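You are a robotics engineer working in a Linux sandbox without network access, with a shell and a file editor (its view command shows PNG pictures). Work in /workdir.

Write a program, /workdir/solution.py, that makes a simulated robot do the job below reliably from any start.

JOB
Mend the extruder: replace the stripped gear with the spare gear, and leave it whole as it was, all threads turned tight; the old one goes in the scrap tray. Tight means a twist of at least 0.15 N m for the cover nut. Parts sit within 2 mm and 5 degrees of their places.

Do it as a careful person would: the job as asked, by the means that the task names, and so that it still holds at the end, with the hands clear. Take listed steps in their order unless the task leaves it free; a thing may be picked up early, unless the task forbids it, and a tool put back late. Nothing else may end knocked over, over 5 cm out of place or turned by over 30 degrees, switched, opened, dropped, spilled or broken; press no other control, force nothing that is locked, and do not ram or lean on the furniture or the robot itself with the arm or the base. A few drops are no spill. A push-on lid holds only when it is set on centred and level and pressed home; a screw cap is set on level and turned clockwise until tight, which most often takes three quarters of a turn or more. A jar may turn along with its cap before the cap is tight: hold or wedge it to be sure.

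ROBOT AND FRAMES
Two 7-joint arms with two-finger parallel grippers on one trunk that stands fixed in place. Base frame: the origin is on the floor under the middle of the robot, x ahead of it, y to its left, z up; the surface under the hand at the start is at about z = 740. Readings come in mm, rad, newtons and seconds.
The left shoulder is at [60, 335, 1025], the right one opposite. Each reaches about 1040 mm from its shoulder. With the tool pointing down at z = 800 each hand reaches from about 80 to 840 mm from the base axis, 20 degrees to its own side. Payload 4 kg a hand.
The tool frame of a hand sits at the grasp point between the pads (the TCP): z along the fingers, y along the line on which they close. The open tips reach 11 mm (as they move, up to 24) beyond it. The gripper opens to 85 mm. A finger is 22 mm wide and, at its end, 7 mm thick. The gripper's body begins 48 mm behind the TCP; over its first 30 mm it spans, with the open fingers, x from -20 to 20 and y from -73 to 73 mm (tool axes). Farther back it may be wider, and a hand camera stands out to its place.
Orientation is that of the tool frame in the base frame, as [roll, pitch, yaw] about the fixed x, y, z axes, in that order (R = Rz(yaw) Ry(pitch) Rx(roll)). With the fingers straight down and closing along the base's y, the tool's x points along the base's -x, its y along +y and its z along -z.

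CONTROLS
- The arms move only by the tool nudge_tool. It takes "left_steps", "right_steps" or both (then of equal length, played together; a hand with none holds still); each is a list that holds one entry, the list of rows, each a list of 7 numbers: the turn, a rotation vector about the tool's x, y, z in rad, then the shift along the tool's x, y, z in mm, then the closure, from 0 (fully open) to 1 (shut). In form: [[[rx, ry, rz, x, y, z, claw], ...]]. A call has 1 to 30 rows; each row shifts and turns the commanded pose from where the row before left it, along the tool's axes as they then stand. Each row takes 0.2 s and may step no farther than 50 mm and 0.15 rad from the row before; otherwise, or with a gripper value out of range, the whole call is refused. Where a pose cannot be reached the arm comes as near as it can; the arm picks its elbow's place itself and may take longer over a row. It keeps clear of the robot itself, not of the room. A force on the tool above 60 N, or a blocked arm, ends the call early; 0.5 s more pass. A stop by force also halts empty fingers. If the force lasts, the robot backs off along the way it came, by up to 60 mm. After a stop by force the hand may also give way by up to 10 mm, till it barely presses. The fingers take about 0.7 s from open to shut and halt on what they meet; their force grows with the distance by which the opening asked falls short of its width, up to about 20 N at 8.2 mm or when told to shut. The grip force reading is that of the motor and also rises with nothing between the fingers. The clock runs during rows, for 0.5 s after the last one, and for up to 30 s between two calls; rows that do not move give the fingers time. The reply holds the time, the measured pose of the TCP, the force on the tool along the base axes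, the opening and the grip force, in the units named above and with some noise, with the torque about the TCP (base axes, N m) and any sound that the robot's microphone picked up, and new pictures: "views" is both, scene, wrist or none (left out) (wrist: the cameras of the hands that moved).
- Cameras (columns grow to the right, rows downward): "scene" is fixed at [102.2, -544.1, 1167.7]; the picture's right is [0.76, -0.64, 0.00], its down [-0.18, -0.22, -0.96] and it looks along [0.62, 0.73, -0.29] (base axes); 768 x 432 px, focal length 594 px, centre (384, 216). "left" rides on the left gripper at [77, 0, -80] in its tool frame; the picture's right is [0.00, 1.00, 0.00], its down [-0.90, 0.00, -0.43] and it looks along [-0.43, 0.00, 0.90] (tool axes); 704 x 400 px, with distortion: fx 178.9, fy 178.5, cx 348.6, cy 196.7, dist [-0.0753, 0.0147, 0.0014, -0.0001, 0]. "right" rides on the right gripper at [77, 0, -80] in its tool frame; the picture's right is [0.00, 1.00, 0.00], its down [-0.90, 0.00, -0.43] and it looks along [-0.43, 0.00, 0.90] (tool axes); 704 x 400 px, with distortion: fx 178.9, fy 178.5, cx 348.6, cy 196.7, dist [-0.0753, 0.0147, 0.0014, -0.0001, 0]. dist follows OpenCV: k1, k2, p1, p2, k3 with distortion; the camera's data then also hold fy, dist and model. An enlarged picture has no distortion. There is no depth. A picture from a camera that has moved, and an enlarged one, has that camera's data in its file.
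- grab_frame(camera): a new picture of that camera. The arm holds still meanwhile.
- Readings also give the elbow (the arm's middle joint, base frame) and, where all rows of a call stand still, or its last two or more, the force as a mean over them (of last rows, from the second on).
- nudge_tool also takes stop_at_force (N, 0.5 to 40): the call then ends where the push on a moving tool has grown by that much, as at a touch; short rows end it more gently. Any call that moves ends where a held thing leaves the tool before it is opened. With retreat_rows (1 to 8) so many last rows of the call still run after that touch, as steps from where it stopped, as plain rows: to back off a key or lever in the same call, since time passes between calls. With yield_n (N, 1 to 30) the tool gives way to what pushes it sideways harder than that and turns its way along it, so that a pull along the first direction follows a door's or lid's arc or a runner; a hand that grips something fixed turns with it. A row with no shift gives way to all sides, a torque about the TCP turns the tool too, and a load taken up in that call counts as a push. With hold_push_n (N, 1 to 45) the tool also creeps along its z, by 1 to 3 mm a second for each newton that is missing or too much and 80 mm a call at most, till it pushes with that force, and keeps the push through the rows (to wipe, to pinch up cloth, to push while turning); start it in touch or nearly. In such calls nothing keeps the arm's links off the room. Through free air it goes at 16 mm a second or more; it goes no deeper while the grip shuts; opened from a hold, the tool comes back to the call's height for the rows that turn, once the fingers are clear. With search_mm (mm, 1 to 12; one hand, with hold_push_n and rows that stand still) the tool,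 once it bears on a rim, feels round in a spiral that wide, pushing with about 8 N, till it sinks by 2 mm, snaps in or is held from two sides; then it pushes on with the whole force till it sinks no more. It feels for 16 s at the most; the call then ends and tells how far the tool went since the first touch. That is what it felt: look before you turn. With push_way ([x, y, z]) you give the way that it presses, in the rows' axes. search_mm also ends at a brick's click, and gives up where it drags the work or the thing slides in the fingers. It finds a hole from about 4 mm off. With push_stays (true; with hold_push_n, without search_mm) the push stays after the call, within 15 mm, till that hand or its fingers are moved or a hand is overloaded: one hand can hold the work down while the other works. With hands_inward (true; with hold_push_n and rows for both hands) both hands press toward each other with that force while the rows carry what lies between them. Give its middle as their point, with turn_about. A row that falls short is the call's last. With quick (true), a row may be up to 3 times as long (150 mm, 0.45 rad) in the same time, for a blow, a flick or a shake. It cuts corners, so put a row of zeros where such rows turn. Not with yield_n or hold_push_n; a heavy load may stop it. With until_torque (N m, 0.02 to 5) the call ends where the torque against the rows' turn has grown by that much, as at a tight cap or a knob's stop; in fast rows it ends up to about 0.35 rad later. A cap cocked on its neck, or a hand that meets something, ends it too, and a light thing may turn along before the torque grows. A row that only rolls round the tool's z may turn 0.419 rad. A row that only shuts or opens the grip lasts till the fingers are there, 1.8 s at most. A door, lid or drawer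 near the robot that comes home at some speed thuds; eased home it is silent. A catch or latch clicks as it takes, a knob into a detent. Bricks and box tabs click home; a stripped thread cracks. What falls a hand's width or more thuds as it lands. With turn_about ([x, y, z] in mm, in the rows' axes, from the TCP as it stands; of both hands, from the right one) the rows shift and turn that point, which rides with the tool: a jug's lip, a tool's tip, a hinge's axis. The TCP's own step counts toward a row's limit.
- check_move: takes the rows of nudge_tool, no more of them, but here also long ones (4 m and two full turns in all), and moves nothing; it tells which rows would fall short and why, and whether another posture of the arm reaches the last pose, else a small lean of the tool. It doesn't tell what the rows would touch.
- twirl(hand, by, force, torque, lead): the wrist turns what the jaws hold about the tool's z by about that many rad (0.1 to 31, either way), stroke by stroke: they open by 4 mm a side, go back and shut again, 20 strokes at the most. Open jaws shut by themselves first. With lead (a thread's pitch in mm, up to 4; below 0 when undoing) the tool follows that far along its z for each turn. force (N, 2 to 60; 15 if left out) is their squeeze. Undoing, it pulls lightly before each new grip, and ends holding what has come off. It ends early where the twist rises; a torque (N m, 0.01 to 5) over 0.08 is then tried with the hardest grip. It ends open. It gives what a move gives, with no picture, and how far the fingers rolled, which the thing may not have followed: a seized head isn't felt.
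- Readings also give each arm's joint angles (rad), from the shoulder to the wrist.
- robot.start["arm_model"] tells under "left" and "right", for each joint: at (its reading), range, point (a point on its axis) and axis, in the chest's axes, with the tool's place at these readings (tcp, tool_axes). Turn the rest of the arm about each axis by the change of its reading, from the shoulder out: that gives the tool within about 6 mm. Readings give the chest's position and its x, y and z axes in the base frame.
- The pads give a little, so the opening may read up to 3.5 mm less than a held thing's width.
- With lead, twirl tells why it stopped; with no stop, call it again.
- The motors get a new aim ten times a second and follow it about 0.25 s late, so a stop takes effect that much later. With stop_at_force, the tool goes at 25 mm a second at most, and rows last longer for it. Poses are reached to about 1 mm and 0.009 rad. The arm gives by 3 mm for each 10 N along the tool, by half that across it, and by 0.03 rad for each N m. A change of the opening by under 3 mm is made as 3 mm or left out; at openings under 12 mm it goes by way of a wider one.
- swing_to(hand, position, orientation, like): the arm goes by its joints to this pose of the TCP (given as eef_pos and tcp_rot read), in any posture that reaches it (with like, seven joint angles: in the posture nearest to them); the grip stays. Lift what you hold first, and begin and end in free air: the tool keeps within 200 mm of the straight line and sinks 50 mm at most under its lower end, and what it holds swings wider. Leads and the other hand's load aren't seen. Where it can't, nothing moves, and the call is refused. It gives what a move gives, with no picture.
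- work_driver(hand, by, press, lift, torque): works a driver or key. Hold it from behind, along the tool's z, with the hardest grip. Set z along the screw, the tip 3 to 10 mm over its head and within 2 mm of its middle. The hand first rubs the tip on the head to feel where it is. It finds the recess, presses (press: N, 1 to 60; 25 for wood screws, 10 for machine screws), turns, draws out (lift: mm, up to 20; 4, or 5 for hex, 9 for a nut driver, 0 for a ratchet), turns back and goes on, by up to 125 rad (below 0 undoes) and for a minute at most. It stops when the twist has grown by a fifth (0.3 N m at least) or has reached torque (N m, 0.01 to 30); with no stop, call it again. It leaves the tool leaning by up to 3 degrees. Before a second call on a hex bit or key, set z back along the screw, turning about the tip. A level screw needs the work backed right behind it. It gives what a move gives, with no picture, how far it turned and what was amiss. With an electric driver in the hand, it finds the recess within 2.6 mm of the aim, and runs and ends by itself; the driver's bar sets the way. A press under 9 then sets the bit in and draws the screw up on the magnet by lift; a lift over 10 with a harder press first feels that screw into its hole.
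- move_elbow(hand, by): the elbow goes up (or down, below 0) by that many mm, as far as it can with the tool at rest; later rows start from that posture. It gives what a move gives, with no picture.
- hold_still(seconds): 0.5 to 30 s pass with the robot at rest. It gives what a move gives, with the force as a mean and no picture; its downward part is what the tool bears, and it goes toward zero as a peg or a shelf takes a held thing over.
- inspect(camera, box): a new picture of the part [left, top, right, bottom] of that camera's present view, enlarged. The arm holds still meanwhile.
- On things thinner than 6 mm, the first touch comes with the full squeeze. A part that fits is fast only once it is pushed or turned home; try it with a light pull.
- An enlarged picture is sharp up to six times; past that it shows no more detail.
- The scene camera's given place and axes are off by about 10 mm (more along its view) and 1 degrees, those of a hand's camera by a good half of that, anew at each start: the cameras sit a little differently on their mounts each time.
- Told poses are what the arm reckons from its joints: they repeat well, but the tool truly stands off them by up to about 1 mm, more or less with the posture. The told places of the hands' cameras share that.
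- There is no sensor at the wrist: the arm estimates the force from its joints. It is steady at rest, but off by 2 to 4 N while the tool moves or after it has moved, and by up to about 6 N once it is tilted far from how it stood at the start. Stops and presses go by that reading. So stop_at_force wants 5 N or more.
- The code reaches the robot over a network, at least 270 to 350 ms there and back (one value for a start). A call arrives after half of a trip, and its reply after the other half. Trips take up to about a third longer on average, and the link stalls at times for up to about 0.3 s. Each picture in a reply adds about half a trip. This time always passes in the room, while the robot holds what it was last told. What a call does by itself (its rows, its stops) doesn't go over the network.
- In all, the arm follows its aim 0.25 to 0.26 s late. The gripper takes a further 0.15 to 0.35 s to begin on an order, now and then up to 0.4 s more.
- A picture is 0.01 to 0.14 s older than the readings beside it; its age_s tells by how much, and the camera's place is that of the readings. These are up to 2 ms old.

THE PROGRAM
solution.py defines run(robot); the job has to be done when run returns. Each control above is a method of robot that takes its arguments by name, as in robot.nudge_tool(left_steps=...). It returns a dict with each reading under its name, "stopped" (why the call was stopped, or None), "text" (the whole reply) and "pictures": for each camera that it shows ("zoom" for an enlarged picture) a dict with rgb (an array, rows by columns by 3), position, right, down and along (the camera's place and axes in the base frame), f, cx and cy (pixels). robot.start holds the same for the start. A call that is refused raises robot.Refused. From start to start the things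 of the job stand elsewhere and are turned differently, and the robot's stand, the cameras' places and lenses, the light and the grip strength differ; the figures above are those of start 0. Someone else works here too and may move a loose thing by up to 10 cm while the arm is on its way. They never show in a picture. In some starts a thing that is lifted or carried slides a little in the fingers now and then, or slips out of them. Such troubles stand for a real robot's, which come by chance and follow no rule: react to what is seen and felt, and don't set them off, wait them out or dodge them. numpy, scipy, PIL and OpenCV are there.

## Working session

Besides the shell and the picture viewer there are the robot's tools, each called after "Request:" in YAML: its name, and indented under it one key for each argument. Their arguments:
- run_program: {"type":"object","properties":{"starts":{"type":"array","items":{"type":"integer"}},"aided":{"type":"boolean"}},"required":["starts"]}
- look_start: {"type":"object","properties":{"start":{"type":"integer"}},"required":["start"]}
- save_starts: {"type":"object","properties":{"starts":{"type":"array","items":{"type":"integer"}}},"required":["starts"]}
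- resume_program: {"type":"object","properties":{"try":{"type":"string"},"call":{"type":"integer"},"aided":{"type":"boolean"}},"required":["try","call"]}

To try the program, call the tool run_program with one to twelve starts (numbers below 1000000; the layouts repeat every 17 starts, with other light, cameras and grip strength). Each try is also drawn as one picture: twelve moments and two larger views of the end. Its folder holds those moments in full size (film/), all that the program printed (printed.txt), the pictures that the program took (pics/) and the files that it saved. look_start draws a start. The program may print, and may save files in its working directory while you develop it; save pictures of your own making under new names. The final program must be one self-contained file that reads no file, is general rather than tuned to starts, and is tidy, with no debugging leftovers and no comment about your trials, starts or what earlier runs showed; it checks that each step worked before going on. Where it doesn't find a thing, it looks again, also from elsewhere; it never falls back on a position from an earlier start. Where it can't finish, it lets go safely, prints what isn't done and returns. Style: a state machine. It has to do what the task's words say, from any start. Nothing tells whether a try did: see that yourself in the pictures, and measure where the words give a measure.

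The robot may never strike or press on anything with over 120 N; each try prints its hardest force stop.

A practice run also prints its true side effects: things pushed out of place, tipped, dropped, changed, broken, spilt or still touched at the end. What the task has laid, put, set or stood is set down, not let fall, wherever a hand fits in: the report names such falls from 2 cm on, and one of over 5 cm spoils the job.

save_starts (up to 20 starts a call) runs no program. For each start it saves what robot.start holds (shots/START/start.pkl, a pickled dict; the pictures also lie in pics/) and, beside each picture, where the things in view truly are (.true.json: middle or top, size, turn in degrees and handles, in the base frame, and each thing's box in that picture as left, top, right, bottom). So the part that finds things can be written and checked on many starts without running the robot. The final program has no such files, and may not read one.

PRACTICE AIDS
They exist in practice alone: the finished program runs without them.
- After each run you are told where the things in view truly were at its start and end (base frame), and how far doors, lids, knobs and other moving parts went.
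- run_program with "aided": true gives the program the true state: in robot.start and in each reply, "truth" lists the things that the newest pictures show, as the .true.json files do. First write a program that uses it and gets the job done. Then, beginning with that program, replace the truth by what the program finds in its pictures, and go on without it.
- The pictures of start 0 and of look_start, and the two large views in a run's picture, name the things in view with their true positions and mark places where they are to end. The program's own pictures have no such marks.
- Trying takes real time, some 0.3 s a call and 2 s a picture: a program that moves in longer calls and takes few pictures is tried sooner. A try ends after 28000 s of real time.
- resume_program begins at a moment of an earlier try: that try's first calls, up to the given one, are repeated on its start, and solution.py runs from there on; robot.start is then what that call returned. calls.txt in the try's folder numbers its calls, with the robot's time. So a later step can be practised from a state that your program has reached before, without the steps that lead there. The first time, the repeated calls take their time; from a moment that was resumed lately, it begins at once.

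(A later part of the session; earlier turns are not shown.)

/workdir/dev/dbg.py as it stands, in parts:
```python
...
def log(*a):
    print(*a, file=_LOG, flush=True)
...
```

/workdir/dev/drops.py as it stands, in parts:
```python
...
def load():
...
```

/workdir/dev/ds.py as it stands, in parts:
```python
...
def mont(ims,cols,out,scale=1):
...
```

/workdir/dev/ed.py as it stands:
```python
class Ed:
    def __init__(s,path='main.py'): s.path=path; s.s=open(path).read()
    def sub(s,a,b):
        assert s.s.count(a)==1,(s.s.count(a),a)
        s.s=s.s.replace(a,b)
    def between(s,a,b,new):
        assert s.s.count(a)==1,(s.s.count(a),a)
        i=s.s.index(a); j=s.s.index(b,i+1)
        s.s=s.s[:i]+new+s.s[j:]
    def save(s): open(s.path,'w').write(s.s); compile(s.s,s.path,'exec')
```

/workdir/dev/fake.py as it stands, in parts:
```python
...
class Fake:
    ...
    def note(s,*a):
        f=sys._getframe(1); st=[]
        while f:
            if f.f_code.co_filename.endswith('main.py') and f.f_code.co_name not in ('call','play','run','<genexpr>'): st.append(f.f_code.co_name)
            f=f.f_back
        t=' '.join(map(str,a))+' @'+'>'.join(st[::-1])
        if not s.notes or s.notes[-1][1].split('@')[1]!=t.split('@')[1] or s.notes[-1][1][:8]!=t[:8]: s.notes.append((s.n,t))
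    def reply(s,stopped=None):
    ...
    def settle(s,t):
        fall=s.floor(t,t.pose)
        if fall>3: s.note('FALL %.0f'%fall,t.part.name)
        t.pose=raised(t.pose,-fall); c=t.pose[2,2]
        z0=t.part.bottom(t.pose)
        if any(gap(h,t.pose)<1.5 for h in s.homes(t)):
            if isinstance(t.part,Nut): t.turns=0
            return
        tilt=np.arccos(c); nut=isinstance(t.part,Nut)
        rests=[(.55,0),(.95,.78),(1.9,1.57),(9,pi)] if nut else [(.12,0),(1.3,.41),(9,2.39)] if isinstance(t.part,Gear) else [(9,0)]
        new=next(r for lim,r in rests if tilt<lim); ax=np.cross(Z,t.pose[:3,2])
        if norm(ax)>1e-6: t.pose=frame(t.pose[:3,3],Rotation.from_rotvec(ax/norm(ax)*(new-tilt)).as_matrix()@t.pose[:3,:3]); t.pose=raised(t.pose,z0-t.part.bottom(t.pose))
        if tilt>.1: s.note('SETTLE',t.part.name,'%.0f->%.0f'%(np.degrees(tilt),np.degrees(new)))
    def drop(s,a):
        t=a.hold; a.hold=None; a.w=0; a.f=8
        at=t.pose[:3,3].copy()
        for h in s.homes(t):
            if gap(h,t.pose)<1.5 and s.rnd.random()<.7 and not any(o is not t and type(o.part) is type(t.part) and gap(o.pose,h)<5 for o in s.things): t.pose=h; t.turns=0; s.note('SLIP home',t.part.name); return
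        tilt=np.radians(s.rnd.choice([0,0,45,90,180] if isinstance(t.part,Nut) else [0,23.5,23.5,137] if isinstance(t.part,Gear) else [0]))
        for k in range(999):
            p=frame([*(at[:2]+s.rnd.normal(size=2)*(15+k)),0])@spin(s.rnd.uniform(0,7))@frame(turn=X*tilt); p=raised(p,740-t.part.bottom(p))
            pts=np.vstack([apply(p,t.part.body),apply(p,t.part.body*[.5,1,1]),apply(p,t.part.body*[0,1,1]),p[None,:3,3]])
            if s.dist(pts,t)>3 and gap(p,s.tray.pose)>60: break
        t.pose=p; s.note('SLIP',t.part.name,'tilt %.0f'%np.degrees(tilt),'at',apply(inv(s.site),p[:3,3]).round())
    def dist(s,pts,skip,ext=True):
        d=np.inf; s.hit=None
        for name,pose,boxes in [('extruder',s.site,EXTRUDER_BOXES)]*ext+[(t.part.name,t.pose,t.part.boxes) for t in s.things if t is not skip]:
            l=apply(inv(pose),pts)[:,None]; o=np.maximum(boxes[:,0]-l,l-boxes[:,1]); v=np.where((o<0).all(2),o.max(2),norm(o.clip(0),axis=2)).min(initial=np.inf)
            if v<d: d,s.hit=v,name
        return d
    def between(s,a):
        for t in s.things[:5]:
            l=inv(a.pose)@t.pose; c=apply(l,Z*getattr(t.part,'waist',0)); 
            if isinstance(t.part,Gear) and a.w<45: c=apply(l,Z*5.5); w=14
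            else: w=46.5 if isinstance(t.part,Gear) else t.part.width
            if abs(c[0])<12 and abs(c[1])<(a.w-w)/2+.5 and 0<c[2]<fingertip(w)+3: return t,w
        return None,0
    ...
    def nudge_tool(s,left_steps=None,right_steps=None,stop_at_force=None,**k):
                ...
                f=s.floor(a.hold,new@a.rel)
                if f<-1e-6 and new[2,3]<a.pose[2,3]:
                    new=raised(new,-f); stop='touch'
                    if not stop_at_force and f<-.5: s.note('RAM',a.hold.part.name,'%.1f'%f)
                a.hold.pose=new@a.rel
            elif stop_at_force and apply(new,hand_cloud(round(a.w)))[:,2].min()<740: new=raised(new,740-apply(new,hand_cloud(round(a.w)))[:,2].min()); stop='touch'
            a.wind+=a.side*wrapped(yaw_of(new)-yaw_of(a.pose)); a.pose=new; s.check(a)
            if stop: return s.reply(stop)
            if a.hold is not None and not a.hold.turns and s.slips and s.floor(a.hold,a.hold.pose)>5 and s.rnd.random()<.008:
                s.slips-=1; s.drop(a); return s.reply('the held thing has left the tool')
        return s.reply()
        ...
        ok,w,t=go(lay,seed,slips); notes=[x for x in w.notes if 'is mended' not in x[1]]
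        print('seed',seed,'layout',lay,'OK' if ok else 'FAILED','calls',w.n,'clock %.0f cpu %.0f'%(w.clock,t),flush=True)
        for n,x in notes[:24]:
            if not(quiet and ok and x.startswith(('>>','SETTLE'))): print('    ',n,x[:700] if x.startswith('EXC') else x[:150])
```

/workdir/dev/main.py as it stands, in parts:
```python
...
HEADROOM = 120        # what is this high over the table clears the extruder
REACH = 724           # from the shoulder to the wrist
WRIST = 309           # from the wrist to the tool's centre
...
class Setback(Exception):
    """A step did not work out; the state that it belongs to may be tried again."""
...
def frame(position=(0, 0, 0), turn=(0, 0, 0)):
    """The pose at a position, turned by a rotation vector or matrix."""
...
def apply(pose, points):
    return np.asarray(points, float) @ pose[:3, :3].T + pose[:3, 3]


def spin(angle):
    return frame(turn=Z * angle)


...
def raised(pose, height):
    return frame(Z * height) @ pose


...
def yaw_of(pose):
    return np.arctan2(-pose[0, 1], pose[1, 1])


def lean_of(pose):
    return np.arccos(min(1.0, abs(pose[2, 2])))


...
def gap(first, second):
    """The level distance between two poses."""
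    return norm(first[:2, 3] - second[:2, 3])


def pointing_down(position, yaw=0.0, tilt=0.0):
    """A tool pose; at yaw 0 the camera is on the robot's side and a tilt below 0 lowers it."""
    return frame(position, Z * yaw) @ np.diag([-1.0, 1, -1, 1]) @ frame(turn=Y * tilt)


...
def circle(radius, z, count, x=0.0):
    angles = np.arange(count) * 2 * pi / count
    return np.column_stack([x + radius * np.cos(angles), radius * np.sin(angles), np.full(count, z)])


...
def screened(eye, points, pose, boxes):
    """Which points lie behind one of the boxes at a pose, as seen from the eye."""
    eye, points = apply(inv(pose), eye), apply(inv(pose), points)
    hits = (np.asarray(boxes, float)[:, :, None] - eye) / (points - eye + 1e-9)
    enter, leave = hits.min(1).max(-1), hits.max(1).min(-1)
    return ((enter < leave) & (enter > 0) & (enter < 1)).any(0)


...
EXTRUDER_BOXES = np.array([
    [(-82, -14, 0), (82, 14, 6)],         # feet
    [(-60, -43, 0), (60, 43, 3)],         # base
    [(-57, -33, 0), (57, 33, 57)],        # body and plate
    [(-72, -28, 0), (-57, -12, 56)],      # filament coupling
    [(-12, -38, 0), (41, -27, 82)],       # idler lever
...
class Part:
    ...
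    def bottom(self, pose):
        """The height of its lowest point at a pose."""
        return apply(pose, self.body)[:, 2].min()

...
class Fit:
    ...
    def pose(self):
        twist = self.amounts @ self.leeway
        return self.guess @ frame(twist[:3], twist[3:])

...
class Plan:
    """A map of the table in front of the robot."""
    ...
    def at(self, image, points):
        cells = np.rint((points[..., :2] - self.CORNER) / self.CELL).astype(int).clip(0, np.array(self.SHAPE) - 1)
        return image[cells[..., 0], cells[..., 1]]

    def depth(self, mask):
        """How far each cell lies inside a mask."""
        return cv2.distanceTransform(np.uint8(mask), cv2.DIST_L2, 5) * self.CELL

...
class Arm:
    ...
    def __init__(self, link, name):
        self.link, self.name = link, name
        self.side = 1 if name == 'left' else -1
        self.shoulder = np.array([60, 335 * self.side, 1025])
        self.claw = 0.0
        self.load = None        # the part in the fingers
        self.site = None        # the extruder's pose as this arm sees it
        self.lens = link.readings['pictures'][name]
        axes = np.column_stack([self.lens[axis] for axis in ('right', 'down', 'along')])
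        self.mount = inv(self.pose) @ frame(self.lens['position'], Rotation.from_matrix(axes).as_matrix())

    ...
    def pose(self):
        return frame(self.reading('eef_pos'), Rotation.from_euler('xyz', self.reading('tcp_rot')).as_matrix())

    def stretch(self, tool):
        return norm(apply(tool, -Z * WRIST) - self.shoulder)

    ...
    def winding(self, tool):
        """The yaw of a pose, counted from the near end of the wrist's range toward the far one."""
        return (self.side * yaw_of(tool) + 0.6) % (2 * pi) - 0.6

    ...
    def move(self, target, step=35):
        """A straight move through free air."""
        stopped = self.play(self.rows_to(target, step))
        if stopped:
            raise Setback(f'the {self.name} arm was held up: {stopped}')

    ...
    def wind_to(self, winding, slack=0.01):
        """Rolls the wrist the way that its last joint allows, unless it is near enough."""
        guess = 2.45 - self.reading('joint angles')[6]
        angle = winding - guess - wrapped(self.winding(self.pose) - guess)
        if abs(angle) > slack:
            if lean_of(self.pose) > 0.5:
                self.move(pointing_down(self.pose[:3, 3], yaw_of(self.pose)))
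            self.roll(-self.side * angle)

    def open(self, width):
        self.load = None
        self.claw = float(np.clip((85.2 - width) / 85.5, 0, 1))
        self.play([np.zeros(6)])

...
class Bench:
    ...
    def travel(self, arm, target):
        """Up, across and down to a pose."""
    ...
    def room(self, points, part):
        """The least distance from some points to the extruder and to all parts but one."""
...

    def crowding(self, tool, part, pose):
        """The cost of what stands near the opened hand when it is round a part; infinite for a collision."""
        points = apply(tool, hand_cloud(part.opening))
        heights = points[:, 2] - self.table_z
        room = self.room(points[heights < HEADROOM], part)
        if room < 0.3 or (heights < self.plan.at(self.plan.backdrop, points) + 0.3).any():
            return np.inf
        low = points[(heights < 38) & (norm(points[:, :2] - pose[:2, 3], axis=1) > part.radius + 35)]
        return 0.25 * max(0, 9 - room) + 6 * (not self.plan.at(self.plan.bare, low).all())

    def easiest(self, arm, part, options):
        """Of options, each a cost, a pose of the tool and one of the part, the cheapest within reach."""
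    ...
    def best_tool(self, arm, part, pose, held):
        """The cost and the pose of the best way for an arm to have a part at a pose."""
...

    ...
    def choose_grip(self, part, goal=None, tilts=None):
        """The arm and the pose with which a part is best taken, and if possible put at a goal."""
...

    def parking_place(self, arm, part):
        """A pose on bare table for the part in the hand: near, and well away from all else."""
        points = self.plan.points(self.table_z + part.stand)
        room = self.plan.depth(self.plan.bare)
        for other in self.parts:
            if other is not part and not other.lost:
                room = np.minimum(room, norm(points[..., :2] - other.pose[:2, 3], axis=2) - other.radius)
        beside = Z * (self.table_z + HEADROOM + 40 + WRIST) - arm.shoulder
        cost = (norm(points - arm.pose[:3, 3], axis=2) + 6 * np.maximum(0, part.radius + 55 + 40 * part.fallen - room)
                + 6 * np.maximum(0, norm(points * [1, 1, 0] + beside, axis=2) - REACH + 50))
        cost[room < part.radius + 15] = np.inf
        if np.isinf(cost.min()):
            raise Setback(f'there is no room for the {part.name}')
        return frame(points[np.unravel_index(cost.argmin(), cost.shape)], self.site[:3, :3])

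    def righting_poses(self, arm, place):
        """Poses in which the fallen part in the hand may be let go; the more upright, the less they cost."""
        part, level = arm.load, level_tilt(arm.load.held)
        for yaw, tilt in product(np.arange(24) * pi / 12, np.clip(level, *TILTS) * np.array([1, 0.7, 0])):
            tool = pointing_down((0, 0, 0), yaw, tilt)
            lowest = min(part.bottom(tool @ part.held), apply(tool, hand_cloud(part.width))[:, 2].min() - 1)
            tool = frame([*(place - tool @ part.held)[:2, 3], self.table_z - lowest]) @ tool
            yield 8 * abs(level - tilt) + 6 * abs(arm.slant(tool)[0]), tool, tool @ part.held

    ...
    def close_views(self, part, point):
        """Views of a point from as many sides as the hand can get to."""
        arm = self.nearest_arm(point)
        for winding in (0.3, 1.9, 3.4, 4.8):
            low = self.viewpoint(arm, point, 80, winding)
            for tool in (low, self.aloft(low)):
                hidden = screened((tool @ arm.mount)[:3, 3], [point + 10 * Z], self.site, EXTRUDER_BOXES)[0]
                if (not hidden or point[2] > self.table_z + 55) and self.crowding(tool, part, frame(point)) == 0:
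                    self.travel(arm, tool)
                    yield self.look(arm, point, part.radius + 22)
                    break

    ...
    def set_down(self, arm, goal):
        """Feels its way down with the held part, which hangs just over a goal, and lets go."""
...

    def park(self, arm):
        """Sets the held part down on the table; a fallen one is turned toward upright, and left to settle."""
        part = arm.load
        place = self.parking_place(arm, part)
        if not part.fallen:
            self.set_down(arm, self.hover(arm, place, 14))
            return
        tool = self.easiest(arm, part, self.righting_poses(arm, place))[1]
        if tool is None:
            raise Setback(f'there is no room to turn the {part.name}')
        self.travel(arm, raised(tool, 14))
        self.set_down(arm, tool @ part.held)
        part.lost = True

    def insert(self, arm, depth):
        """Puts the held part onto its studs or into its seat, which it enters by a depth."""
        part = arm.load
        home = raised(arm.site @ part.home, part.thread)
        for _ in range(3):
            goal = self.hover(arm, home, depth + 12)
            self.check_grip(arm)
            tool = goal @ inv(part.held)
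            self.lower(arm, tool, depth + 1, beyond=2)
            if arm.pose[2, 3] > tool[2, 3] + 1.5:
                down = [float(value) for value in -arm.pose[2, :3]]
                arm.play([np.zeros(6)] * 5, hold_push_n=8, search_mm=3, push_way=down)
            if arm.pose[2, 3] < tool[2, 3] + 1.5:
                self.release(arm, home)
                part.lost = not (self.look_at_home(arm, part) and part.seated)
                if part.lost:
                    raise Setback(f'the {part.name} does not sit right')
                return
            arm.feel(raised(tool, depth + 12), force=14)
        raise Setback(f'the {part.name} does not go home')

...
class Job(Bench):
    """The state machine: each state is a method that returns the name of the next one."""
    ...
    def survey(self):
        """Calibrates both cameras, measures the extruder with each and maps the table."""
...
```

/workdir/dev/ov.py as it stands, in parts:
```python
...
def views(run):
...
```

```bash
cd /workdir/dev; sed -i 's/tilt=np.arccos(c); nut/tilt=np.arccos(np.clip(c,-1,1)); nut/' fake.py; time python3 fake.py 0; time python3 fake.py 1 q $(seq 20 49)
```

```text
seed 0 layout 0 OK calls 328 clock 1354 cpu 1
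seed 1 layout 1 OK calls 326 clock 1347 cpu 1
seed 2 layout 2 OK calls 324 clock 1341 cpu 1
seed 3 layout 3 OK calls 327 clock 1351 cpu 1
     159 REACH 732 @fit_gear>put_home>take>lift>rise>move
seed 4 layout 4 OK calls 333 clock 1367 cpu 1
     163 REACH 732 @fit_gear>put_home>take>lift>rise>move
seed 6 layout 6 OK calls 326 clock 1347 cpu 1
seed 7 layout 7 OK calls 327 clock 1350 cpu 1
seed 8 layout 8 OK calls 326 clock 1347 cpu 1
seed 12 layout 12 OK calls 327 clock 1352 cpu 1
seed 16 layout 16 OK calls 326 clock 1349 cpu 1
     145 ARMS 151 @fit_gear>put_home>take>reach_for>travel>move
     145 ARMS 119 @fit_gear>put_home>take>reach_for>travel>move
     145 ARMS 87 @fit_gear>put_home>take>reach_for>travel>move
     145 ARMS 56 @fit_gear>put_home>take>reach_for>travel>move
     148 ARMS 56 @fit_gear>put_home>take>reach_for>move
     151 ARMS 56 @fit_gear>put_home>take>reach_for>lower>move
     153 ARMS 56 @fit_gear>put_home>take>reach_for>lower>feel
     155 ARMS 56 @fit_gear>put_home>take>grasp>shut
     156 ARMS 56 @fit_gear>put_home>take>lift>feel
     157 ARMS 56 @fit_gear>put_home>take>lift>rise>move
     158 ARMS 80 @fit_gear>put_home>insert>hover>travel>move
     158 ARMS 107 @fit_gear>put_home>insert>hover>travel>move
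     158 ARMS 136 @fit_gear>put_home>insert>hover>travel>move
     158 ARMS 166 @fit_gear>put_home>insert>hover>travel>move
seed 20 layout 0 OK calls 328 clock 1354 cpu 1
seed 21 layout 1 OK calls 344 clock 1434 cpu 1
     63 SLIP home nut @unscrew>twirl_off>lift>feel
seed 22 layout 2 OK calls 325 clock 1341 cpu 1
     279 SLIP home nut @screw_on>put_home>insert>lower>move
seed 23 layout 3 OK calls 327 clock 1351 cpu 1
     159 REACH 732 @fit_gear>put_home>take>lift>rise>move
seed 24 layout 4 OK calls 333 clock 1367 cpu 1
     163 REACH 732 @fit_gear>put_home>take>lift>rise>move
seed 25 layout 6 OK calls 350 clock 1387 cpu 1
     184 SLIP cover tilt 0 at [-86. 185.   5.] @fit_cover>put_home>take>lift>rise>move
seed 26 layout 7 OK calls 341 clock 1366 cpu 1
     91 SLIP nut tilt 0 at [ 92. 107.  10.] @unscrew>twirl_off>park>set_down>feel
seed 27 layout 8 OK calls 326 clock 1348 cpu 1
seed 28 layout 12 OK calls 327 clock 1352 cpu 1
seed 29 layout 16 OK calls 360 clock 1395 cpu 1
     145 ARMS 151 @fit_gear>put_home>take>reach_for>travel>move
     145 ARMS 119 @fit_gear>put_home>take>reach_for>travel>move
     145 ARMS 87 @fit_gear>put_home>take>reach_for>travel>move
     145 ARMS 56 @fit_gear>put_home>take>reach_for>travel>move
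     148 ARMS 56 @fit_gear>put_home>take>reach_for>move
     151 ARMS 56 @fit_gear>put_home>take>reach_for>lower>move
     153 ARMS 56 @fit_gear>put_home>take>reach_for>lower>feel
     155 ARMS 56 @fit_gear>put_home>take>grasp>shut
     156 ARMS 56 @fit_gear>put_home>take>lift>feel
     157 ARMS 56 @fit_gear>put_home>take>lift>rise>move
     158 ARMS 80 @fit_gear>put_home>insert>hover>travel>move
     158 ARMS 108 @fit_gear>put_home>insert>hover>travel>move
     158 ARMS 136 @fit_gear>put_home>insert>hover>travel>move
     158 ARMS 166 @fit_gear>put_home>insert>hover>travel>move
     158 SLIP spare tilt 24 at [-27.  66.  18.] @fit_gear>put_home>insert>hover>travel>move
seed 30 layout 0 OK calls 328 clock 1354 cpu 1
seed 31 layout 1 OK calls 320 clock 1340 cpu 1
     160 SLIP home spare @fit_gear>put_home>insert>hover>travel>move
seed 32 layout 2 FAILED calls 170 clock 748 cpu 1
     108 SLIP cover tilt 0 at [  87. -151.    5.] @lift_cover>take>lift>feel
     108 >> lift_cover: the cover slipped out of the fingers @
     169 >> fit_cover: no hand can get at the cover @
     170 >> Not done: refit the cover, tighten the nuts @
seed 33 layout 3 OK calls 327 clock 1351 cpu 1
     159 REACH 732 @fit_gear>put_home>take>lift>rise>move
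seed 34 layout 4 OK calls 363 clock 1405 cpu 1
     163 REACH 732 @fit_gear>put_home>take>lift>rise>move
     163 SLIP spare tilt 24 at [-139. -117.   18.] @fit_gear>put_home>take>lift>rise>move
seed 35 layout 6 OK calls 326 clock 1347 cpu 1
seed 36 layout 7 OK calls 377 clock 1417 cpu 1
     91 SLIP nut tilt 45 at [115. 129.  12.] @unscrew>twirl_off>park>set_down>feel
seed 37 layout 8 OK calls 344 clock 1434 cpu 1
     63 SLIP home nut @unscrew>twirl_off>lift>feel
seed 38 layout 12 OK calls 377 clock 1421 cpu 1
     90 SLIP nut tilt 90 at [126. 151.  11.] @unscrew>twirl_off>park>set_down>feel
seed 39 layout 16 OK calls 339 clock 1364 cpu 1
     89 SLIP nut tilt 0 at [ 56. 141.  10.] @unscrew>twirl_off>park>hover>travel>move
     158 ARMS 152 @fit_gear>put_home>take>reach_for>travel>move
     158 ARMS 119 @fit_gear>put_home>take>reach_for>travel>move
     158 ARMS 87 @fit_gear>put_home>take>reach_for>travel>move
     158 ARMS 56 @fit_gear>put_home>take>reach_for>travel>move
     161 ARMS 56 @fit_gear>put_home>take>reach_for>move
     164 ARMS 56 @fit_gear>put_home>take>reach_for>lower>move
     166 ARMS 56 @fit_gear>put_home>take>reach_for>lower>feel
     168 ARMS 56 @fit_gear>put_home>take>grasp>shut
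     169 ARMS 56 @fit_gear>put_home>take>lift>feel
     170 ARMS 56 @fit_gear>put_home>take>lift>rise>move
     171 ARMS 80 @fit_gear>put_home>insert>hover>travel>move
     171 ARMS 108 @fit_gear>put_home>insert>hover>travel>move
     171 ARMS 136 @fit_gear>put_home>insert>hover>travel>move
     171 ARMS 166 @fit_gear>put_home>insert>hover>travel>move
seed 40 layout 0 OK calls 328 clock 1354 cpu 1
seed 41 layout 1 OK calls 361 clock 1399 cpu 1
     212 SLIP nut tilt 0 at [-28.  71.  10.] @screw_on>put_home>insert>hover>travel>move
seed 42 layout 2 OK calls 371 clock 1404 cpu 1
     87 SLIP nut tilt 90 at [60. 59. 11.] @unscrew>twirl_off>lift>feel
seed 43 layout 3 OK calls 338 clock 1361 cpu 1
     88 SLIP nut tilt 0 at [75. 66. 10.] @unscrew>twirl_off>park>hover>travel>move
     170 REACH 732 @fit_gear>put_home>take>lift>rise>move
seed 44 layout 4 OK calls 335 clock 1369 cpu 1
     163 REACH 732 @fit_gear>put_home>take>lift>rise>move
     223 SLIP home nut @screw_on>put_home>insert>lower>feel
seed 45 layout 6 OK calls 326 clock 1347 cpu 1
seed 46 layout 7 OK calls 346 clock 1437 cpu 1
     63 SLIP home nut @unscrew>twirl_off>lift>feel
seed 47 layout 8 OK calls 321 clock 1341 cpu 1
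     212 SLIP home nut @screw_on>put_home>insert>hover>travel>move
seed 48 layout 12 OK calls 396 clock 1454 cpu 1
     159 SLIP spare tilt 137 at [ 22. 144.  15.] @fit_gear>put_home>take>lift>rise>move
seed 49 layout 16 OK calls 326 clock 1349 cpu 1
     145 ARMS 151 @fit_gear>put_home>take>reach_for>travel>move
     145 ARMS 119 @fit_gear>put_home>take>reach_for>travel>move
     145 ARMS 87 @fit_gear>put_home>take>reach_for>travel>move
     145 ARMS 56 @fit_gear>put_home>take>reach_for>travel>move
     148 ARMS 56 @fit_gear>put_home>take>reach_for>move
     151 ARMS 56 @fit_gear>put_home>take>reach_for>lower>move
     153 ARMS 56 @fit_gear>put_home>take>reach_for>lower>feel
     155 ARMS 56 @fit_gear>put_home>take>grasp>shut
     156 ARMS 56 @fit_gear>put_home>take>lift>feel
     157 ARMS 56 @fit_gear>put_home>take>lift>rise>move
     158 ARMS 80 @fit_gear>put_home>insert>hover>travel>move
     158 ARMS 107 @fit_gear>put_home>insert>hover>travel>move
     158 ARMS 136 @fit_gear>put_home>insert>hover>travel>move
     158 ARMS 166 @fit_gear>put_home>insert>hover>travel>move
real	0m10.272s
user	0m10.311s
sys	0m0.164s

real	0m31.787s
user	0m31.553s
sys	0m0.433s
```

```bash
cd /workdir/dev; python3 - <<'EOF'
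from ed import Ed
e=Ed()
e.sub("""    def slant(self, tool):""","""    def intrudes(self, tool):
        \"\"\"Tells whether a pose is too near to where the other hand rests.\"\"\"
        return norm(tool[:2, 3] - REST[:2] * [1, -self.side]) < 240

    def slant(self, tool):""")
e.sub("""PITCH = 0.8 ""","""REST = np.array([390, 300, 1020])     # where the left hand waits; the right one opposite
PITCH = 0.8 """)
e.sub("rest = pointing_down((390, 300 * arm.side, self.table_z + 280), 0.5 * arm.side)","rest = pointing_down(REST * [1, arm.side, 1], 0.5 * arm.side)")
e.sub("if self.active and self.active.stretch(tool) < REACH - 12:","if self.active and self.active.stretch(tool) < REACH - 12 and not self.active.intrudes(tool):")
e.sub("if stretch < REACH and out < 0.45 and least < arm.winding(tool) < 5.1 - least:","if stretch < REACH and out < 0.45 and least < arm.winding(tool) < 5.1 - least and not arm.intrudes(tool):")
e.save()
EOF
sed -i "s/if not(quiet and ok and x.startswith(('>>','SETTLE'))): print/if not(quiet and ok and x.startswith(('>>','SETTLE','SLIP','REACH 73'))): print/; s/        print('seed',seed/        if not quiet or not ok or any(not x.startswith(('>>','SETTLE','SLIP','REACH 73')) for n,x in notes): print('seed',seed/; s/s.slips and s.floor(a.hold,a.hold.pose)>5 and s.rnd.random()<.008/s.slips and s.floor(a.hold,a.hold.pose)>5 and s.rnd.random()<.012/" fake.py
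(python3 fake.py 3 q $(seq 20 69) > f1.txt & python3 fake.py 3 q $(seq 70 119) > f2.txt; wait); cat f1.txt f2.txt | cut -c1-150 | head -150
```

```text
seed 20 layout 0 FAILED calls 248 clock 876 cpu 1
     110 >> lift_cover: the cover cannot be put in place with this grip @
     239 SLIP cover tilt 0 at [ 41. -81.   5.] @fit_cover>put_home>insert>lower>feel
     239 >> fit_cover: the cover slipped out of the fingers @
     248 >> Not done: refit the cover, tighten the nuts @
seed 25 layout 6 FAILED calls 319 clock 1151 cpu 2
     110 SLIP cover tilt 0 at [-53. 166.   5.] @lift_cover>park>hover>travel>move
     110 >> lift_cover: the cover slipped out of the fingers @
     186 SLIP cover tilt 0 at [-58. 156.   5.] @fit_cover>put_home>insert>hover>travel>wind_to>roll
     186 >> fit_cover: the cover slipped out of the fingers @
     301 SLIP nut tilt 0 at [ 51. -75.  10.] @screw_on>put_home>insert>hover>travel>move
     301 >> screw_on: the cover nut slipped out of the fingers @
     319 >> Not done: tighten the nuts @
seed 31 layout 1 FAILED calls 228 clock 835 cpu 1
     160 SLIP home spare @fit_gear>put_home>insert>hover>travel>move
     160 >> fit_gear: the spare gear slipped out of the fingers @
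     212 SLIP nut tilt 45 at [-16. -61.  12.] @screw_on>put_home>insert>lower>feel
     212 >> screw_on: the cover nut slipped out of the fingers @
     228 >> recover: no hand can get at the cover nut @
     228 >> screw_on: no hand can get at the cover nut @
     228 >> Not done: tighten the nuts @
seed 33 layout 3 OK calls 400 clock 1459 cpu 1
     174 REACH 729 @recover>find_again>search>travel>use>stand_by>wind_to>move
     174 REACH 761 @recover>find_again>search>travel>use>stand_by>wind_to>move
     174 REACH 794 @recover>find_again>search>travel>use>stand_by>wind_to>move
     174 REACH 827 @recover>find_again>search>travel>use>stand_by>wind_to>move
     174 REACH 861 @recover>find_again>search>travel>use>stand_by>wind_to>move
     175 REACH 861 @recover>find_again>search>travel>use>stand_by>wind_to>roll
     176 REACH 822 @recover>find_again>search>travel>use>stand_by>move
     176 REACH 784 @recover>find_again>search>travel>use>stand_by>move
     176 REACH 746 @recover>find_again>search>travel>use>stand_by>move
seed 34 layout 4 FAILED calls 331 clock 978 cpu 2
     66 SLIP nut tilt 45 at [-81. -43.  12.] @unscrew>twirl_off>lift>feel
     66 >> unscrew: the cover nut slipped out of the fingers @
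     141 SLIP nut tilt 45 at [106. 114.  12.] @unscrew>twirl_off>park>set_down>feel
     141 >> unscrew: the cover nut slipped out of the fingers @
     261 REACH 732 @fit_gear>put_home>take>lift>rise>move
     315 SLIP nut tilt 45 at [-26.  61.  12.] @screw_on>put_home>insert>hover>travel>move
     315 >> screw_on: the cover nut slipped out of the fingers @
     330 >> recover: no hand can get at the cover nut @
     331 >> screw_on: no hand can get at the cover nut @
     331 >> Not done: tighten the nuts @
seed 37 layout 8 FAILED calls 275 clock 975 cpu 1
     63 SLIP home nut @unscrew>twirl_off>lift>feel
     63 >> unscrew: the cover nut slipped out of the fingers @
     127 >> lift_cover: the cover cannot be put in place with this grip @
     220 SLIP cover tilt 0 at [-10.  72.   5.] @let_go>feel
     272 SLIP home spare @fit_gear>put_home>insert>hover>travel>move
     272 >> fit_gear: the spare gear slipped out of the fingers @
     275 >> fit_cover: no hand can get at the cover @
     275 >> Not done: refit the cover, tighten the nuts @
seed 38 layout 12 FAILED calls 290 clock 935 cpu 1
     90 SLIP nut tilt 90 at [126. 151.  11.] @unscrew>twirl_off>park>set_down>feel
     90 >> unscrew: the cover nut slipped out of the fingers @
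     121 >> recover: there is no room to turn the cover nut @
     124 SETTLE nut 90->90 @let_go>release>open
     156 >> recover: there is no room to turn the cover nut @
     157 SLIP nut tilt 45 at [105. 130.  12.] @let_go>feel
     229 SLIP cover tilt 0 at [-80. 165.   5.] @lift_cover>park>hover>travel>move
     229 >> lift_cover: the cover slipped out of the fingers @
     289 >> fit_cover: no hand can get at the cover @
     290 >> Not done: refit the cover, tighten the nuts @
seed 46 layout 7 FAILED calls 218 clock 881 cpu 1
     63 SLIP home nut @unscrew>twirl_off>lift>feel
     63 >> unscrew: the cover nut slipped out of the fingers @
     209 SLIP cover tilt 0 at [ 130. -104.    5.] @fit_cover>put_home>insert>lower>feel
     209 >> fit_cover: the cover slipped out of the fingers @
     218 >> Not done: refit the cover, tighten the nuts @
seed 50 layout 0 FAILED calls 241 clock 867 cpu 1
     110 >> lift_cover: the cover cannot be put in place with this grip @
     233 SLIP cover tilt 0 at [ -13. -110.    5.] @fit_cover>put_home>insert>hover>travel>move
     233 >> fit_cover: the cover slipped out of the fingers @
     241 >> Not done: refit the cover, tighten the nuts @
seed 54 layout 4 FAILED calls 200 clock 806 cpu 1
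     116 SLIP cover tilt 0 at [ 44. 208.   5.] @lift_cover>park>hover>travel>move
     116 >> lift_cover: the cover slipped out of the fingers @
     165 REACH 732 @fit_gear>put_home>take>lift>rise>move
     194 SLIP cover tilt 0 at [  5. 109.   5.] @fit_cover>put_home>insert>hover>travel>move
     194 >> fit_cover: the cover slipped out of the fingers @
     200 >> Not done: refit the cover, tighten the nuts @
seed 56 layout 7 FAILED calls 237 clock 844 cpu 1
     111 SLIP cover tilt 0 at [90. 33.  5.] @lift_cover>park>hover>travel>move
     111 >> lift_cover: the cover slipped out of the fingers @
     160 SLIP spare tilt 137 at [ 12. 175.  15.] @fit_gear>put_home>take>lift>rise>move
     160 >> fit_gear: the spare gear slipped out of the fingers @
     195 SETTLE spare 57->23 @recover>park>set_down>release>open
     233 SLIP home spare @fit_gear>put_home>insert>lower>move
     233 >> fit_gear: the spare gear slipped out of the fingers @
     237 >> fit_cover: no hand can get at the cover @
     237 >> Not done: refit the cover, tighten the nuts @
seed 61 layout 1 FAILED calls 193 clock 790 cpu 1
     112 SLIP cover tilt 0 at [-91. 226.   5.] @lift_cover>park>set_down>feel
     112 >> lift_cover: the cover slipped out of the fingers @
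     163 SLIP home spare @fit_gear>put_home>insert>hover>travel>move
     163 >> fit_gear: the spare gear slipped out of the fingers @
     184 SLIP cover tilt 0 at [  -0. -118.    5.] @fit_cover>put_home>insert>hover>travel>move
     184 >> fit_cover: the cover slipped out of the fingers @
     193 >> Not done: refit the cover, tighten the nuts @
seed 67 layout 8 FAILED calls 293 clock 1168 cpu 1
     87 SLIP home nut @unscrew>twirl_off>lift>feel
     87 >> unscrew: the cover nut slipped out of the fingers @
     105 SLIP nut tilt 0 at [  83. -101.   10.] @unscrew>twirl_off>lift>feel
     105 >> unscrew: the cover nut slipped out of the fingers @
     293 >> screw_on: no hand can get at the cover nut @
     293 >> Not done: tighten the nuts @
seed 70 layout 0 FAILED calls 195 clock 790 cpu 1
     110 >> lift_cover: the cover cannot be put in place with this grip @
     132 SLIP cover tilt 0 at [  54. -115.    5.] @lift_cover>take>lift>feel
     132 >> lift_cover: the cover slipped out of the fingers @
     194 >> fit_cover: no hand can get at the cover @
     195 >> Not done: refit the cover, tighten the nuts @
seed 73 layout 3 FAILED calls 154 clock 734 cpu 1
     132 SLIP old tilt 24 at [-70. -96.  18.] @scrap_gear>lift>feel
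     132 >> scrap_gear: the stripped gear slipped out of the fingers @
     154 >> Not done: scrap the stripped gear, fit the spare gear, refit the cover, tighten the nuts @
seed 77 layout 8 FAILED calls 501 clock 1275 cpu 3
     64 SLIP nut tilt 180 at [-76.  30.   5.] @unscrew>twirl_off>park>hover>travel>move
     64 >> unscrew: the cover nut slipped out of the fingers @
     91 >> recover: there is no room to turn the cover nut @
     94 SETTLE nut 180->180 @let_go>release>open
     122 HIT extruder -1.5 @recover>take>grasp>shut
     124 >> recover: there is no room to turn the cover nut @
     126 HIT extruder -1.5 @let_go>feel
     127 SETTLE nut 180->180 @let_go>release>open
     155 HIT extruder -1.3 @recover>take>grasp>shut
     157 >> recover: there is no room to turn the cover nut @
     159 HIT extruder -1.3 @let_go>feel
     160 SETTLE nut 180->180 @let_go>release>open
     190 >> recover: there is no room to turn the cover nut @
     191 SLIP nut tilt 45 at [-76.  28.  12.] @let_go>feel
     214 UNSEEN cover nut @recover>take>reach_for>measure>fit_freely
     214 >> recover: the cover nut is not where it was @
     244 SLIP nut tilt 90 at [-183.  148.   11.] @recover>park>travel>move
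     244 >> recover: the cover nut slipped out of the fingers @
     278 SETTLE nut 19->0 @recover>park>set_down>release>open
     336 >> lift_cover: the cover cannot be put in place with this grip @
     501 >> Not done: scrap the stripped gear, fit the spare gear, refit the cover, tighten the nuts @
seed 80 layout 0 FAILED calls 174 clock 759 cpu 1
     110 >> lift_cover: the cover cannot be put in place with this grip @
     111 SLIP cover tilt 0 at [ 30. -78.   5.] @let_go>feel
     173 >> fit_cover: no hand can get at the cover @
     174 >> Not done: refit the cover, tighten the nuts @
seed 84 layout 4 OK calls 486 clock 1608 cpu 3
     161 UNSEEN stripped gear @scrap_gear>reach_for>measure>fit_freely
     185 UNSEEN stripped gear @scrap_gear>reach_for>measure>fit_freely
     209 UNSEEN stripped gear @scrap_gear>reach_for>measure>fit_freely
     233 UNSEEN stripped gear @scrap_gear>reach_for>measure>fit_freely
     257 UNSEEN stripped gear @scrap_gear>reach_for>measure>fit_freely
seed 95 layout 6 FAILED calls 170 clock 755 cpu 1
     110 SLIP cover tilt 0 at [-14. 131.   5.] @lift_cover>park>hover>travel>move
```

```bash
cd /workdir/dev; python3 - <<'EOF'
from ed import Ed
e=Ed('fake.py')
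e.sub("s.notes[-1][1][:8]!=t[:8]","s.notes[-1][1][:8]!=t[:8] or t[0]=='>' and s.notes[-1][1]!=t")
e.save()
EOF
cat > t9.py <<'EOF'
import fake, main as m, numpy as np, cv2, sys
from main import *
from ds import mont
ims=[]
kind=sys.argv[1]; tilt=np.radians(float(sys.argv[2]))
for lay in (1,0,8,4):
    W=fake.W=fake.Fake(lay,0,0,0); job=Job(W); job.survey()
    part=job.nuts[0] if kind=='nut' else job.spare; part.seated=False; job.spare.lost=True
    if kind!='nut':
        for p in (*job.nuts,job.cover,job.old): p.lost=True
    im=np.uint8(np.dstack([job.plan.backdrop.clip(0,100)*2+40,job.plan.bare*100+40,job.plan.bare*100+40])); rnd=np.random.default_rng(0)
    im=cv2.resize(im,None,fx=3,fy=3,interpolation=0); N=K=0
    for x in range(-130,131,20):
        for y in range(-130,91,15):
            p=frame(apply(job.site,(x,y,0)))@spin(rnd.uniform(0,7))@frame(turn=X*tilt); part.pose=raised(p,740-part.bottom(p))
            if job.room(apply(part.pose,part.body),part)<1 or job.room(part.pose[None,:3,3],part)<1: continue
            try: arm,tool=job.choose_grip(part); col=(0,255,0) if arm.side>0 else (0,200,255)
            except Setback: col=(255,0,0)
            c=(part.pose[:2,3]-Plan.CORNER)*1.5; cv2.circle(im,(int(c[1]),int(c[0])),5,col,-1)
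    c=((job.site[:2,3]-Plan.CORNER)*1.5).astype(int); ims.append(np.ascontiguousarray(im[c[0]-170:c[0]+260,c[1]-240:c[1]+240][::-1,::-1]))
mont(ims,4,'m.png',.8)
EOF
time python3 t9.py nut 0
```

```text
real	0m24.162s
user	0m24.300s
sys	0m0.052s
```

View /workdir/dev/m.png

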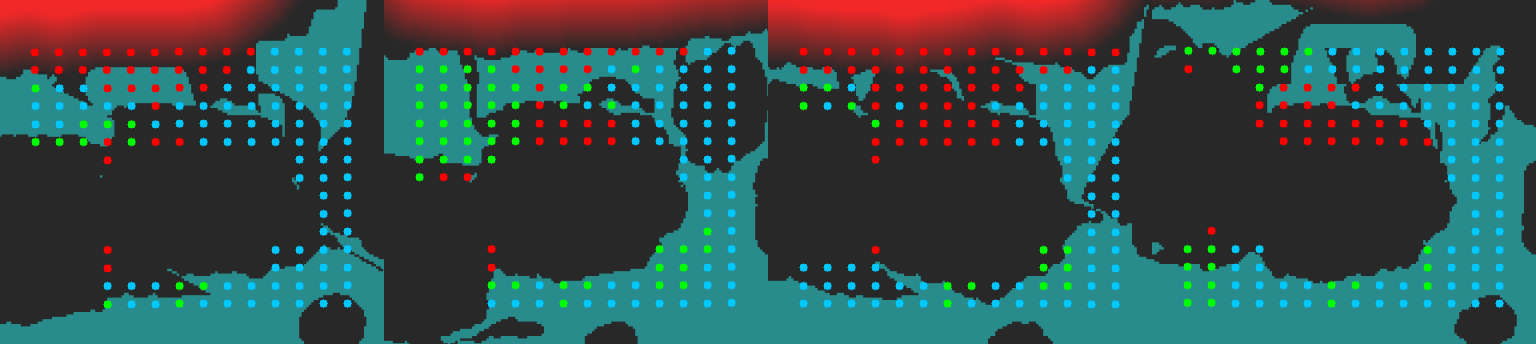

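```bash
cd /workdir; python3 - <<'EOF'
import json,glob
for s in (0,1,4,8,13):
    seen={}
    for f in glob.glob(f'shots/{s}/pics/*.true.json'):
        d=json.load(open(f)); d=d if isinstance(d,list) else d.get('things',d)
        for t in d: seen[t['name']]={k:v for k,v in t.items() if k not in('name','box')}
    print(s); [print('  ',k,str(v)[:170]) for k,v in seen.items() if s==0 or not any(w in k for w in ('nut','gear','cover','tray'))]
EOF
ls runs/017_start0/film | head -20
```

```text
0
   spare gear {'centre': [706.0, -97.0, 759.0], 'size': [48.0, 47.0, 38.0], 'yaw': -147.0, 'tilt': 0, 'foot_top_z': [740.0, 778.0]}
   extruder cover {'centre': [631.0, 23.0, 825.0], 'size': [112.0, 32.0, 10.0], 'yaw': -90.0, 'tilt': 0, 'foot_top_z': [820.0, 830.0]}
   cover nut {'centre': [631.0, -22.0, 837.0], 'size': [22.0, 22.0, 14.0], 'yaw': -90.0, 'tilt': 0, 'foot_top_z': [830.0, 844.0]}
   stripped gear {'centre': [631.0, 13.0, 808.0], 'size': [48.0, 47.0, 38.0], 'yaw': -84.0, 'tilt': 0, 'foot_top_z': [789.0, 827.0]}
   scrap tray {'centre': [594.0, 160.0, 749.0], 'size': [100.0, 100.0, 18.0], 'yaw': 170.0, 'tilt': 0, 'foot_top_z': [740.0, 758.0]}
   yellow fuse {'centre': [605.0, -274.0, 756.0], 'size': [19.0, 5.0, 19.0], 'yaw': -90.0, 'tilt': 0, 'foot_top_z': [747.0, 765.0]}
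   blue motor driver {'centre': [657.0, -364.0, 759.0], 'size': [15.0, 20.0, 23.0], 'yaw': -90.0, 'tilt': 0, 'foot_top_z': [747.0, 770.0]}
   wireless module {'centre': [605.0, -364.0, 754.0], 'size': [20.0, 25.0, 14.0], 'yaw': -90.0, 'tilt': 0, 'foot_top_z': [747.0, 761.0]}
   gold motor driver {'centre': [657.0, -319.0, 759.0], 'size': [15.0, 20.0, 23.0], 'yaw': -90.0, 'tilt': 0, 'foot_top_z': [747.0, 770.0]}
1
   yellow fuse {'centre': [555.0, -374.0, 756.0], 'size': [19.0, 5.0, 19.0], 'yaw': -90.0, 'tilt': 0, 'foot_top_z': [747.0, 765.0]}
   extruder leaflet {'centre': [813.0, 52.0, 873.0], 'size': [420.0, 193.0, 265.0], 'yaw': -83.0, 'tilt': 0, 'foot_top_z': [740.0, 1005.0]}
   blue motor driver {'centre': [607.0, -374.0, 759.0], 'size': [15.0, 20.0, 23.0], 'yaw': -90.0, 'tilt': 0, 'foot_top_z': [747.0, 770.0]}
   red fuse {'centre': [555.0, -419.0, 756.0], 'size': [19.0, 5.0, 19.0], 'yaw': -90.0, 'tilt': 0, 'foot_top_z': [747.0, 765.0]}
4
8
   yellow fuse {'centre': [605.0, -324.0, 756.0], 'size': [19.0, 5.0, 19.0], 'yaw': -90.0, 'tilt': 0, 'foot_top_z': [747.0, 765.0]}
   red fuse {'centre': [605.0, -369.0, 756.0], 'size': [19.0, 5.0, 19.0], 'yaw': -90.0, 'tilt': 0, 'foot_top_z': [747.0, 765.0]}
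   blue motor driver {'centre': [657.0, -324.0, 759.0], 'size': [15.0, 20.0, 23.0], 'yaw': -90.0, 'tilt': 0, 'foot_top_z': [747.0, 770.0]}
   gold motor driver {'centre': [657.0, -369.0, 759.0], 'size': [15.0, 20.0, 23.0], 'yaw': -90.0, 'tilt': 0, 'foot_top_z': [747.0, 770.0]}
   wireless module {'centre': [605.0, -414.0, 754.0], 'size': [20.0, 25.0, 14.0], 'yaw': -90.0, 'tilt': 0, 'foot_top_z': [747.0, 761.0]}
13
   yellow fuse {'centre': [655.0, -324.0, 756.0], 'size': [19.0, 5.0, 19.0], 'yaw': -90.0, 'tilt': 0, 'foot_top_z': [747.0, 765.0]}
00_0s.png
01_16s.png
02_39s.png
03_57s.png
04_76s.png
05_163s.png
06_398s.png
07_565s.png
08_661s.png
09_806s.png
10_1097s.png
11_1271s.png
```

View /workdir/start0/pics/000_scene.png

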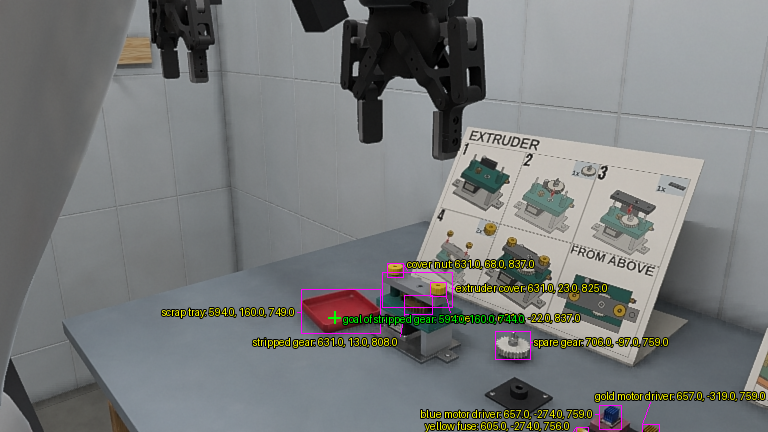

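```bash
cd /workdir/dev; python3 - <<'EOF'
import re,glob,ast,numpy as np
from main import *
from ov import views
for f in sorted(glob.glob('/workdir/runs/020_*/log.txt')):
    run=f.split('/')[-2]; site=[d['site'] for d in views(run).values() if d['site'] is not None][-1]
    for l in open(f):
        if l.startswith('DROP ') and 'natural' in l:
            g=re.match(r'DROP (.*?) (natural \S+) from \[(.*?)\] (.*)',l); t=ast.literal_eval(g.group(4)); at=np.array(g.group(3).split(),float)
            print(run[9:],g.group(1),g.group(2)[8:],apply(inv(site),at)[:2].round(), t and (apply(inv(site),t['centre']).round(),t['tilt']))
EOF
```

```text
0 cover nut 3/13 [-114.   87.] (array([ 772.,  987., -729.]), 90)
10 cover nut 5/11 [-115.   83.] (array([-87.,  48.,   7.]), 0)
10 cover nut 0/10 [ -2. 126.] (array([ 45.,  -0., 102.]), 0)
11 cover nut 1/13 [-114.   85.] (array([-45.,  -0., 102.]), 0)
11 spare gear 3/9 [ 32. 226.] (array([ 35., 130.,  19.]), 23)
13 cover 3/14 [ 55. 243.] (array([ 0.,  0., 85.]), 0)
14 cover nut 4/10 [112.  95.] (array([72., 40.,  7.]), 0)
14 cover 8/13 [161. 178.] (array([123., 132.,   5.]), 0)
14 stripped gear 8/13 [  5. 222.] (array([  3., 188.,  18.]), 26)
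15 cover nut 8/13 [-113.   84.] (array([-96.,  56.,   7.]), 0)
15 cover 2/11 [ 21. 164.] (array([ 1., -1., 85.]), 0)
2 cover 5/12 [-10. 195.] (array([ -1., 100.,   5.]), 0)
2 stripped gear 6/16 [-86. 207.] (array([-53.,  42.,  17.]), 125)
2 spare gear 5/17 [-11.   1.] (array([-93., -54.,  19.]), 23)
3 cover nut 5/11 [-116.   84.] (array([-86.,  44.,   8.]), 0)
3 cover 1/12 [-72. 177.] (array([-1., -1., 86.]), 0)
5 cover nut 0/13 [-111.   85.] (array([-44.,  -0., 102.]), 0)
5 cover 6/11 [-32. 162.] (array([-21., 119.,   5.]), 0)
5 spare gear 3/17 [-9. -0.] (array([-162.,  -80.,   19.]), 23)
6 cover 8/13 [190. 155.] (array([159., 128.,   4.]), 0)
6 spare gear 0/9 [-9.  1.] (array([-103.,    2.,   18.]), 23)
7 cover nut 7/14 [-116.   85.] (array([-89.,  51.,   7.]), 0)
7 cover 1/13 [-123.  178.] (array([-1.,  0., 85.]), 0)
7 spare gear 2/9 [ 22. 283.] (array([ 13., 176.,  19.]), 23)
9 cover nut 7/13 [103.  95.] (array([78., 37.,  7.]), 180)
```

```bash
cd /workdir/dev; python3 - <<'EOF'
from ed import Ed
e=Ed()
e.between("    def parking_place(self, arm, part):","    def righting_poses(",'''    def parking_places(self, arm, part):
        """Poses on bare table for the part in the hand; the best are near, and well away from all else."""
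        points = self.plan.points(self.table_z + part.stand)
        room = self.plan.depth(self.plan.bare)
        for other in self.parts:
            if other is not part and not other.lost:
                room = np.minimum(room, norm(points[..., :2] - other.pose[:2, 3], axis=2) - other.radius)
        beside = Z * (self.table_z + HEADROOM + 40 + WRIST) - arm.shoulder
        cost = (norm(points - arm.pose[:3, 3], axis=2) + 6 * np.maximum(0, part.radius + 55 + 40 * part.fallen - room)
                + 6 * np.maximum(0, norm(points * [1, 1, 0] + beside, axis=2) - REACH + 50))
        cost[(room < part.radius + 15) | arm.intrudes(points, margin=15)] = np.inf
        while np.isfinite(cost.min()):
            best = points[np.unravel_index(cost.argmin(), cost.shape)]
            yield frame(best, self.site[:3, :3])
            cost[norm(points - best, axis=2) < 30] = np.inf

''')
e.between("    def park(self, arm):","    def insert(",'''    def park(self, arm):
        """Sets the held part down on the table; a fallen one is turned toward upright, and left to settle."""
        part, fallen = arm.load, arm.load.fallen
        for place in islice(self.parking_places(arm, part), 20):
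            tool = (self.easiest(arm, part, self.righting_poses(arm, place)) if fallen
                    else self.best_tool(arm, part, place, part.held))[1]
            if tool is not None:
                self.travel(arm, raised(tool, 14))
                self.set_down(arm, tool @ part.held)
                part.lost = fallen
                return
        raise Setback(f'there is no room for the {part.name}')

''')
e.between("    def intrudes(self, tool):","    def slant(",'''    def intrudes(self, points, margin=0):
        """Which points are too near to where the other hand rests."""
        return norm(points[..., :2] - REST[:2] * [1, -self.side], axis=-1) < 230 + margin

''')
e.sub("not self.active.intrudes(tool)","not self.active.intrudes(point)")
e.sub("            if stretch < REACH and out < 0.45 and least < arm.winding(tool) < 5.1 - least and not arm.intrudes(tool):",
"""            if (stretch < REACH and out < 0.45 and least < arm.winding(tool) < 5.1 - least
                    and not arm.intrudes(tool[:3, 3])):""")
e.sub("""            if lean_of(self.pose) > 0.5:
                self.move(pointing_down(self.pose[:3, 3], yaw_of(self.pose)))""","""            if lean_of(self.pose) > 0.55:
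                self.move(pointing_down(self.rest, yaw_of(self.pose)))""")
e.sub("""        self.claw = 0.0
        self.load = None        # the part""","""        self.rest = np.array([390, 300 * self.side, 1020])
        self.claw = 0.0
        self.load = None        # the part""")
e.sub("REST[:2] * [1, -self.side]","self.rest[:2] * [1, -1]")
e.sub("REST = np.array([390, 300, 1020])     # where the left hand waits; the right one opposite\n","")
e.sub("pointing_down(REST * [1, arm.side, 1], 0.5 * arm.side)","pointing_down(arm.rest, 0.5 * arm.side)")
e.sub("""        return 0.25 * max(0, 9 - room) + 6 * (not self.plan.at(self.plan.bare, low).all())
""","""        hidden = self.hides(apply(raised(tool, 36), CAMERA), pose[:3, 3])
        return 0.25 * max(0, 9 - room) + 6 * (not self.plan.at(self.plan.bare, low).all()) + 4 * hidden
""")
e.sub("""    def crowding(self""",'''    def hides(self, eye, point):
        """Tells whether the extruder hides a thing that lies beside it."""
        return point[2] < self.table_z + 55 and screened(eye, [point + 8 * Z], self.site, EXTRUDER_BOXES)[0]

    def crowding(self''')
e.sub("""                hidden = screened((tool @ arm.mount)[:3, 3], [point + 10 * Z], self.site, EXTRUDER_BOXES)[0]
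                if (not hidden or point[2] > self.table_z + 55) and self.crowding(tool, part, frame(point)) == 0:
""","""                if not self.hides(apply(tool, CAMERA), point) and self.crowding(tool, part, frame(point)) == 0:
""")
e.sub("TILTS = ","CAMERA = (77, 0, -80)     # in the tool's frame\nTILTS = ")
e.save()
e=Ed('fake.py')
e.sub("and gap(p,s.tray.pose)>60: break","and gap(p,s.tray.pose)>60 and apply(inv(s.site),p[:3,3])[1]>(70 if isinstance(t.part,Cover) else -40 if abs(apply(inv(s.site),p[:3,3])[0])<85 else -80) and (s.dist(pts,t)>15 or not isinstance(t.part,Cover)): break")
e.save()
EOF
python3 fake.py 0 q; (python3 fake.py 3 q $(seq 20 69) > f1.txt & python3 fake.py 3 q $(seq 70 119) > f2.txt; wait); cat f1.txt f2.txt | grep -v "slipped out" | cut -c1-150 | head -120
```

```text
seed 57 layout 8 FAILED calls 229 clock 836 cpu 2
     212 SLIP nut tilt 90 at [-54.  57.  11.] @screw_on>put_home>insert>hover>travel>move
     229 >> recover: no hand can get at the cover nut @
     229 >> screw_on: no hand can get at the cover nut @
     229 >> Not done: tighten the nuts @
seed 103 layout 3 FAILED calls 209 clock 808 cpu 2
     64 SLIP nut tilt 45 at [-20.  70.  12.] @unscrew>twirl_off>park>travel>move
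     79 >> recover: no hand can get at the cover nut @
     170 REACH 732 @fit_gear>put_home>take>lift>rise>move
     208 >> screw_on: no hand can get at the cover nut @
     209 >> Not done: tighten the nuts @
```

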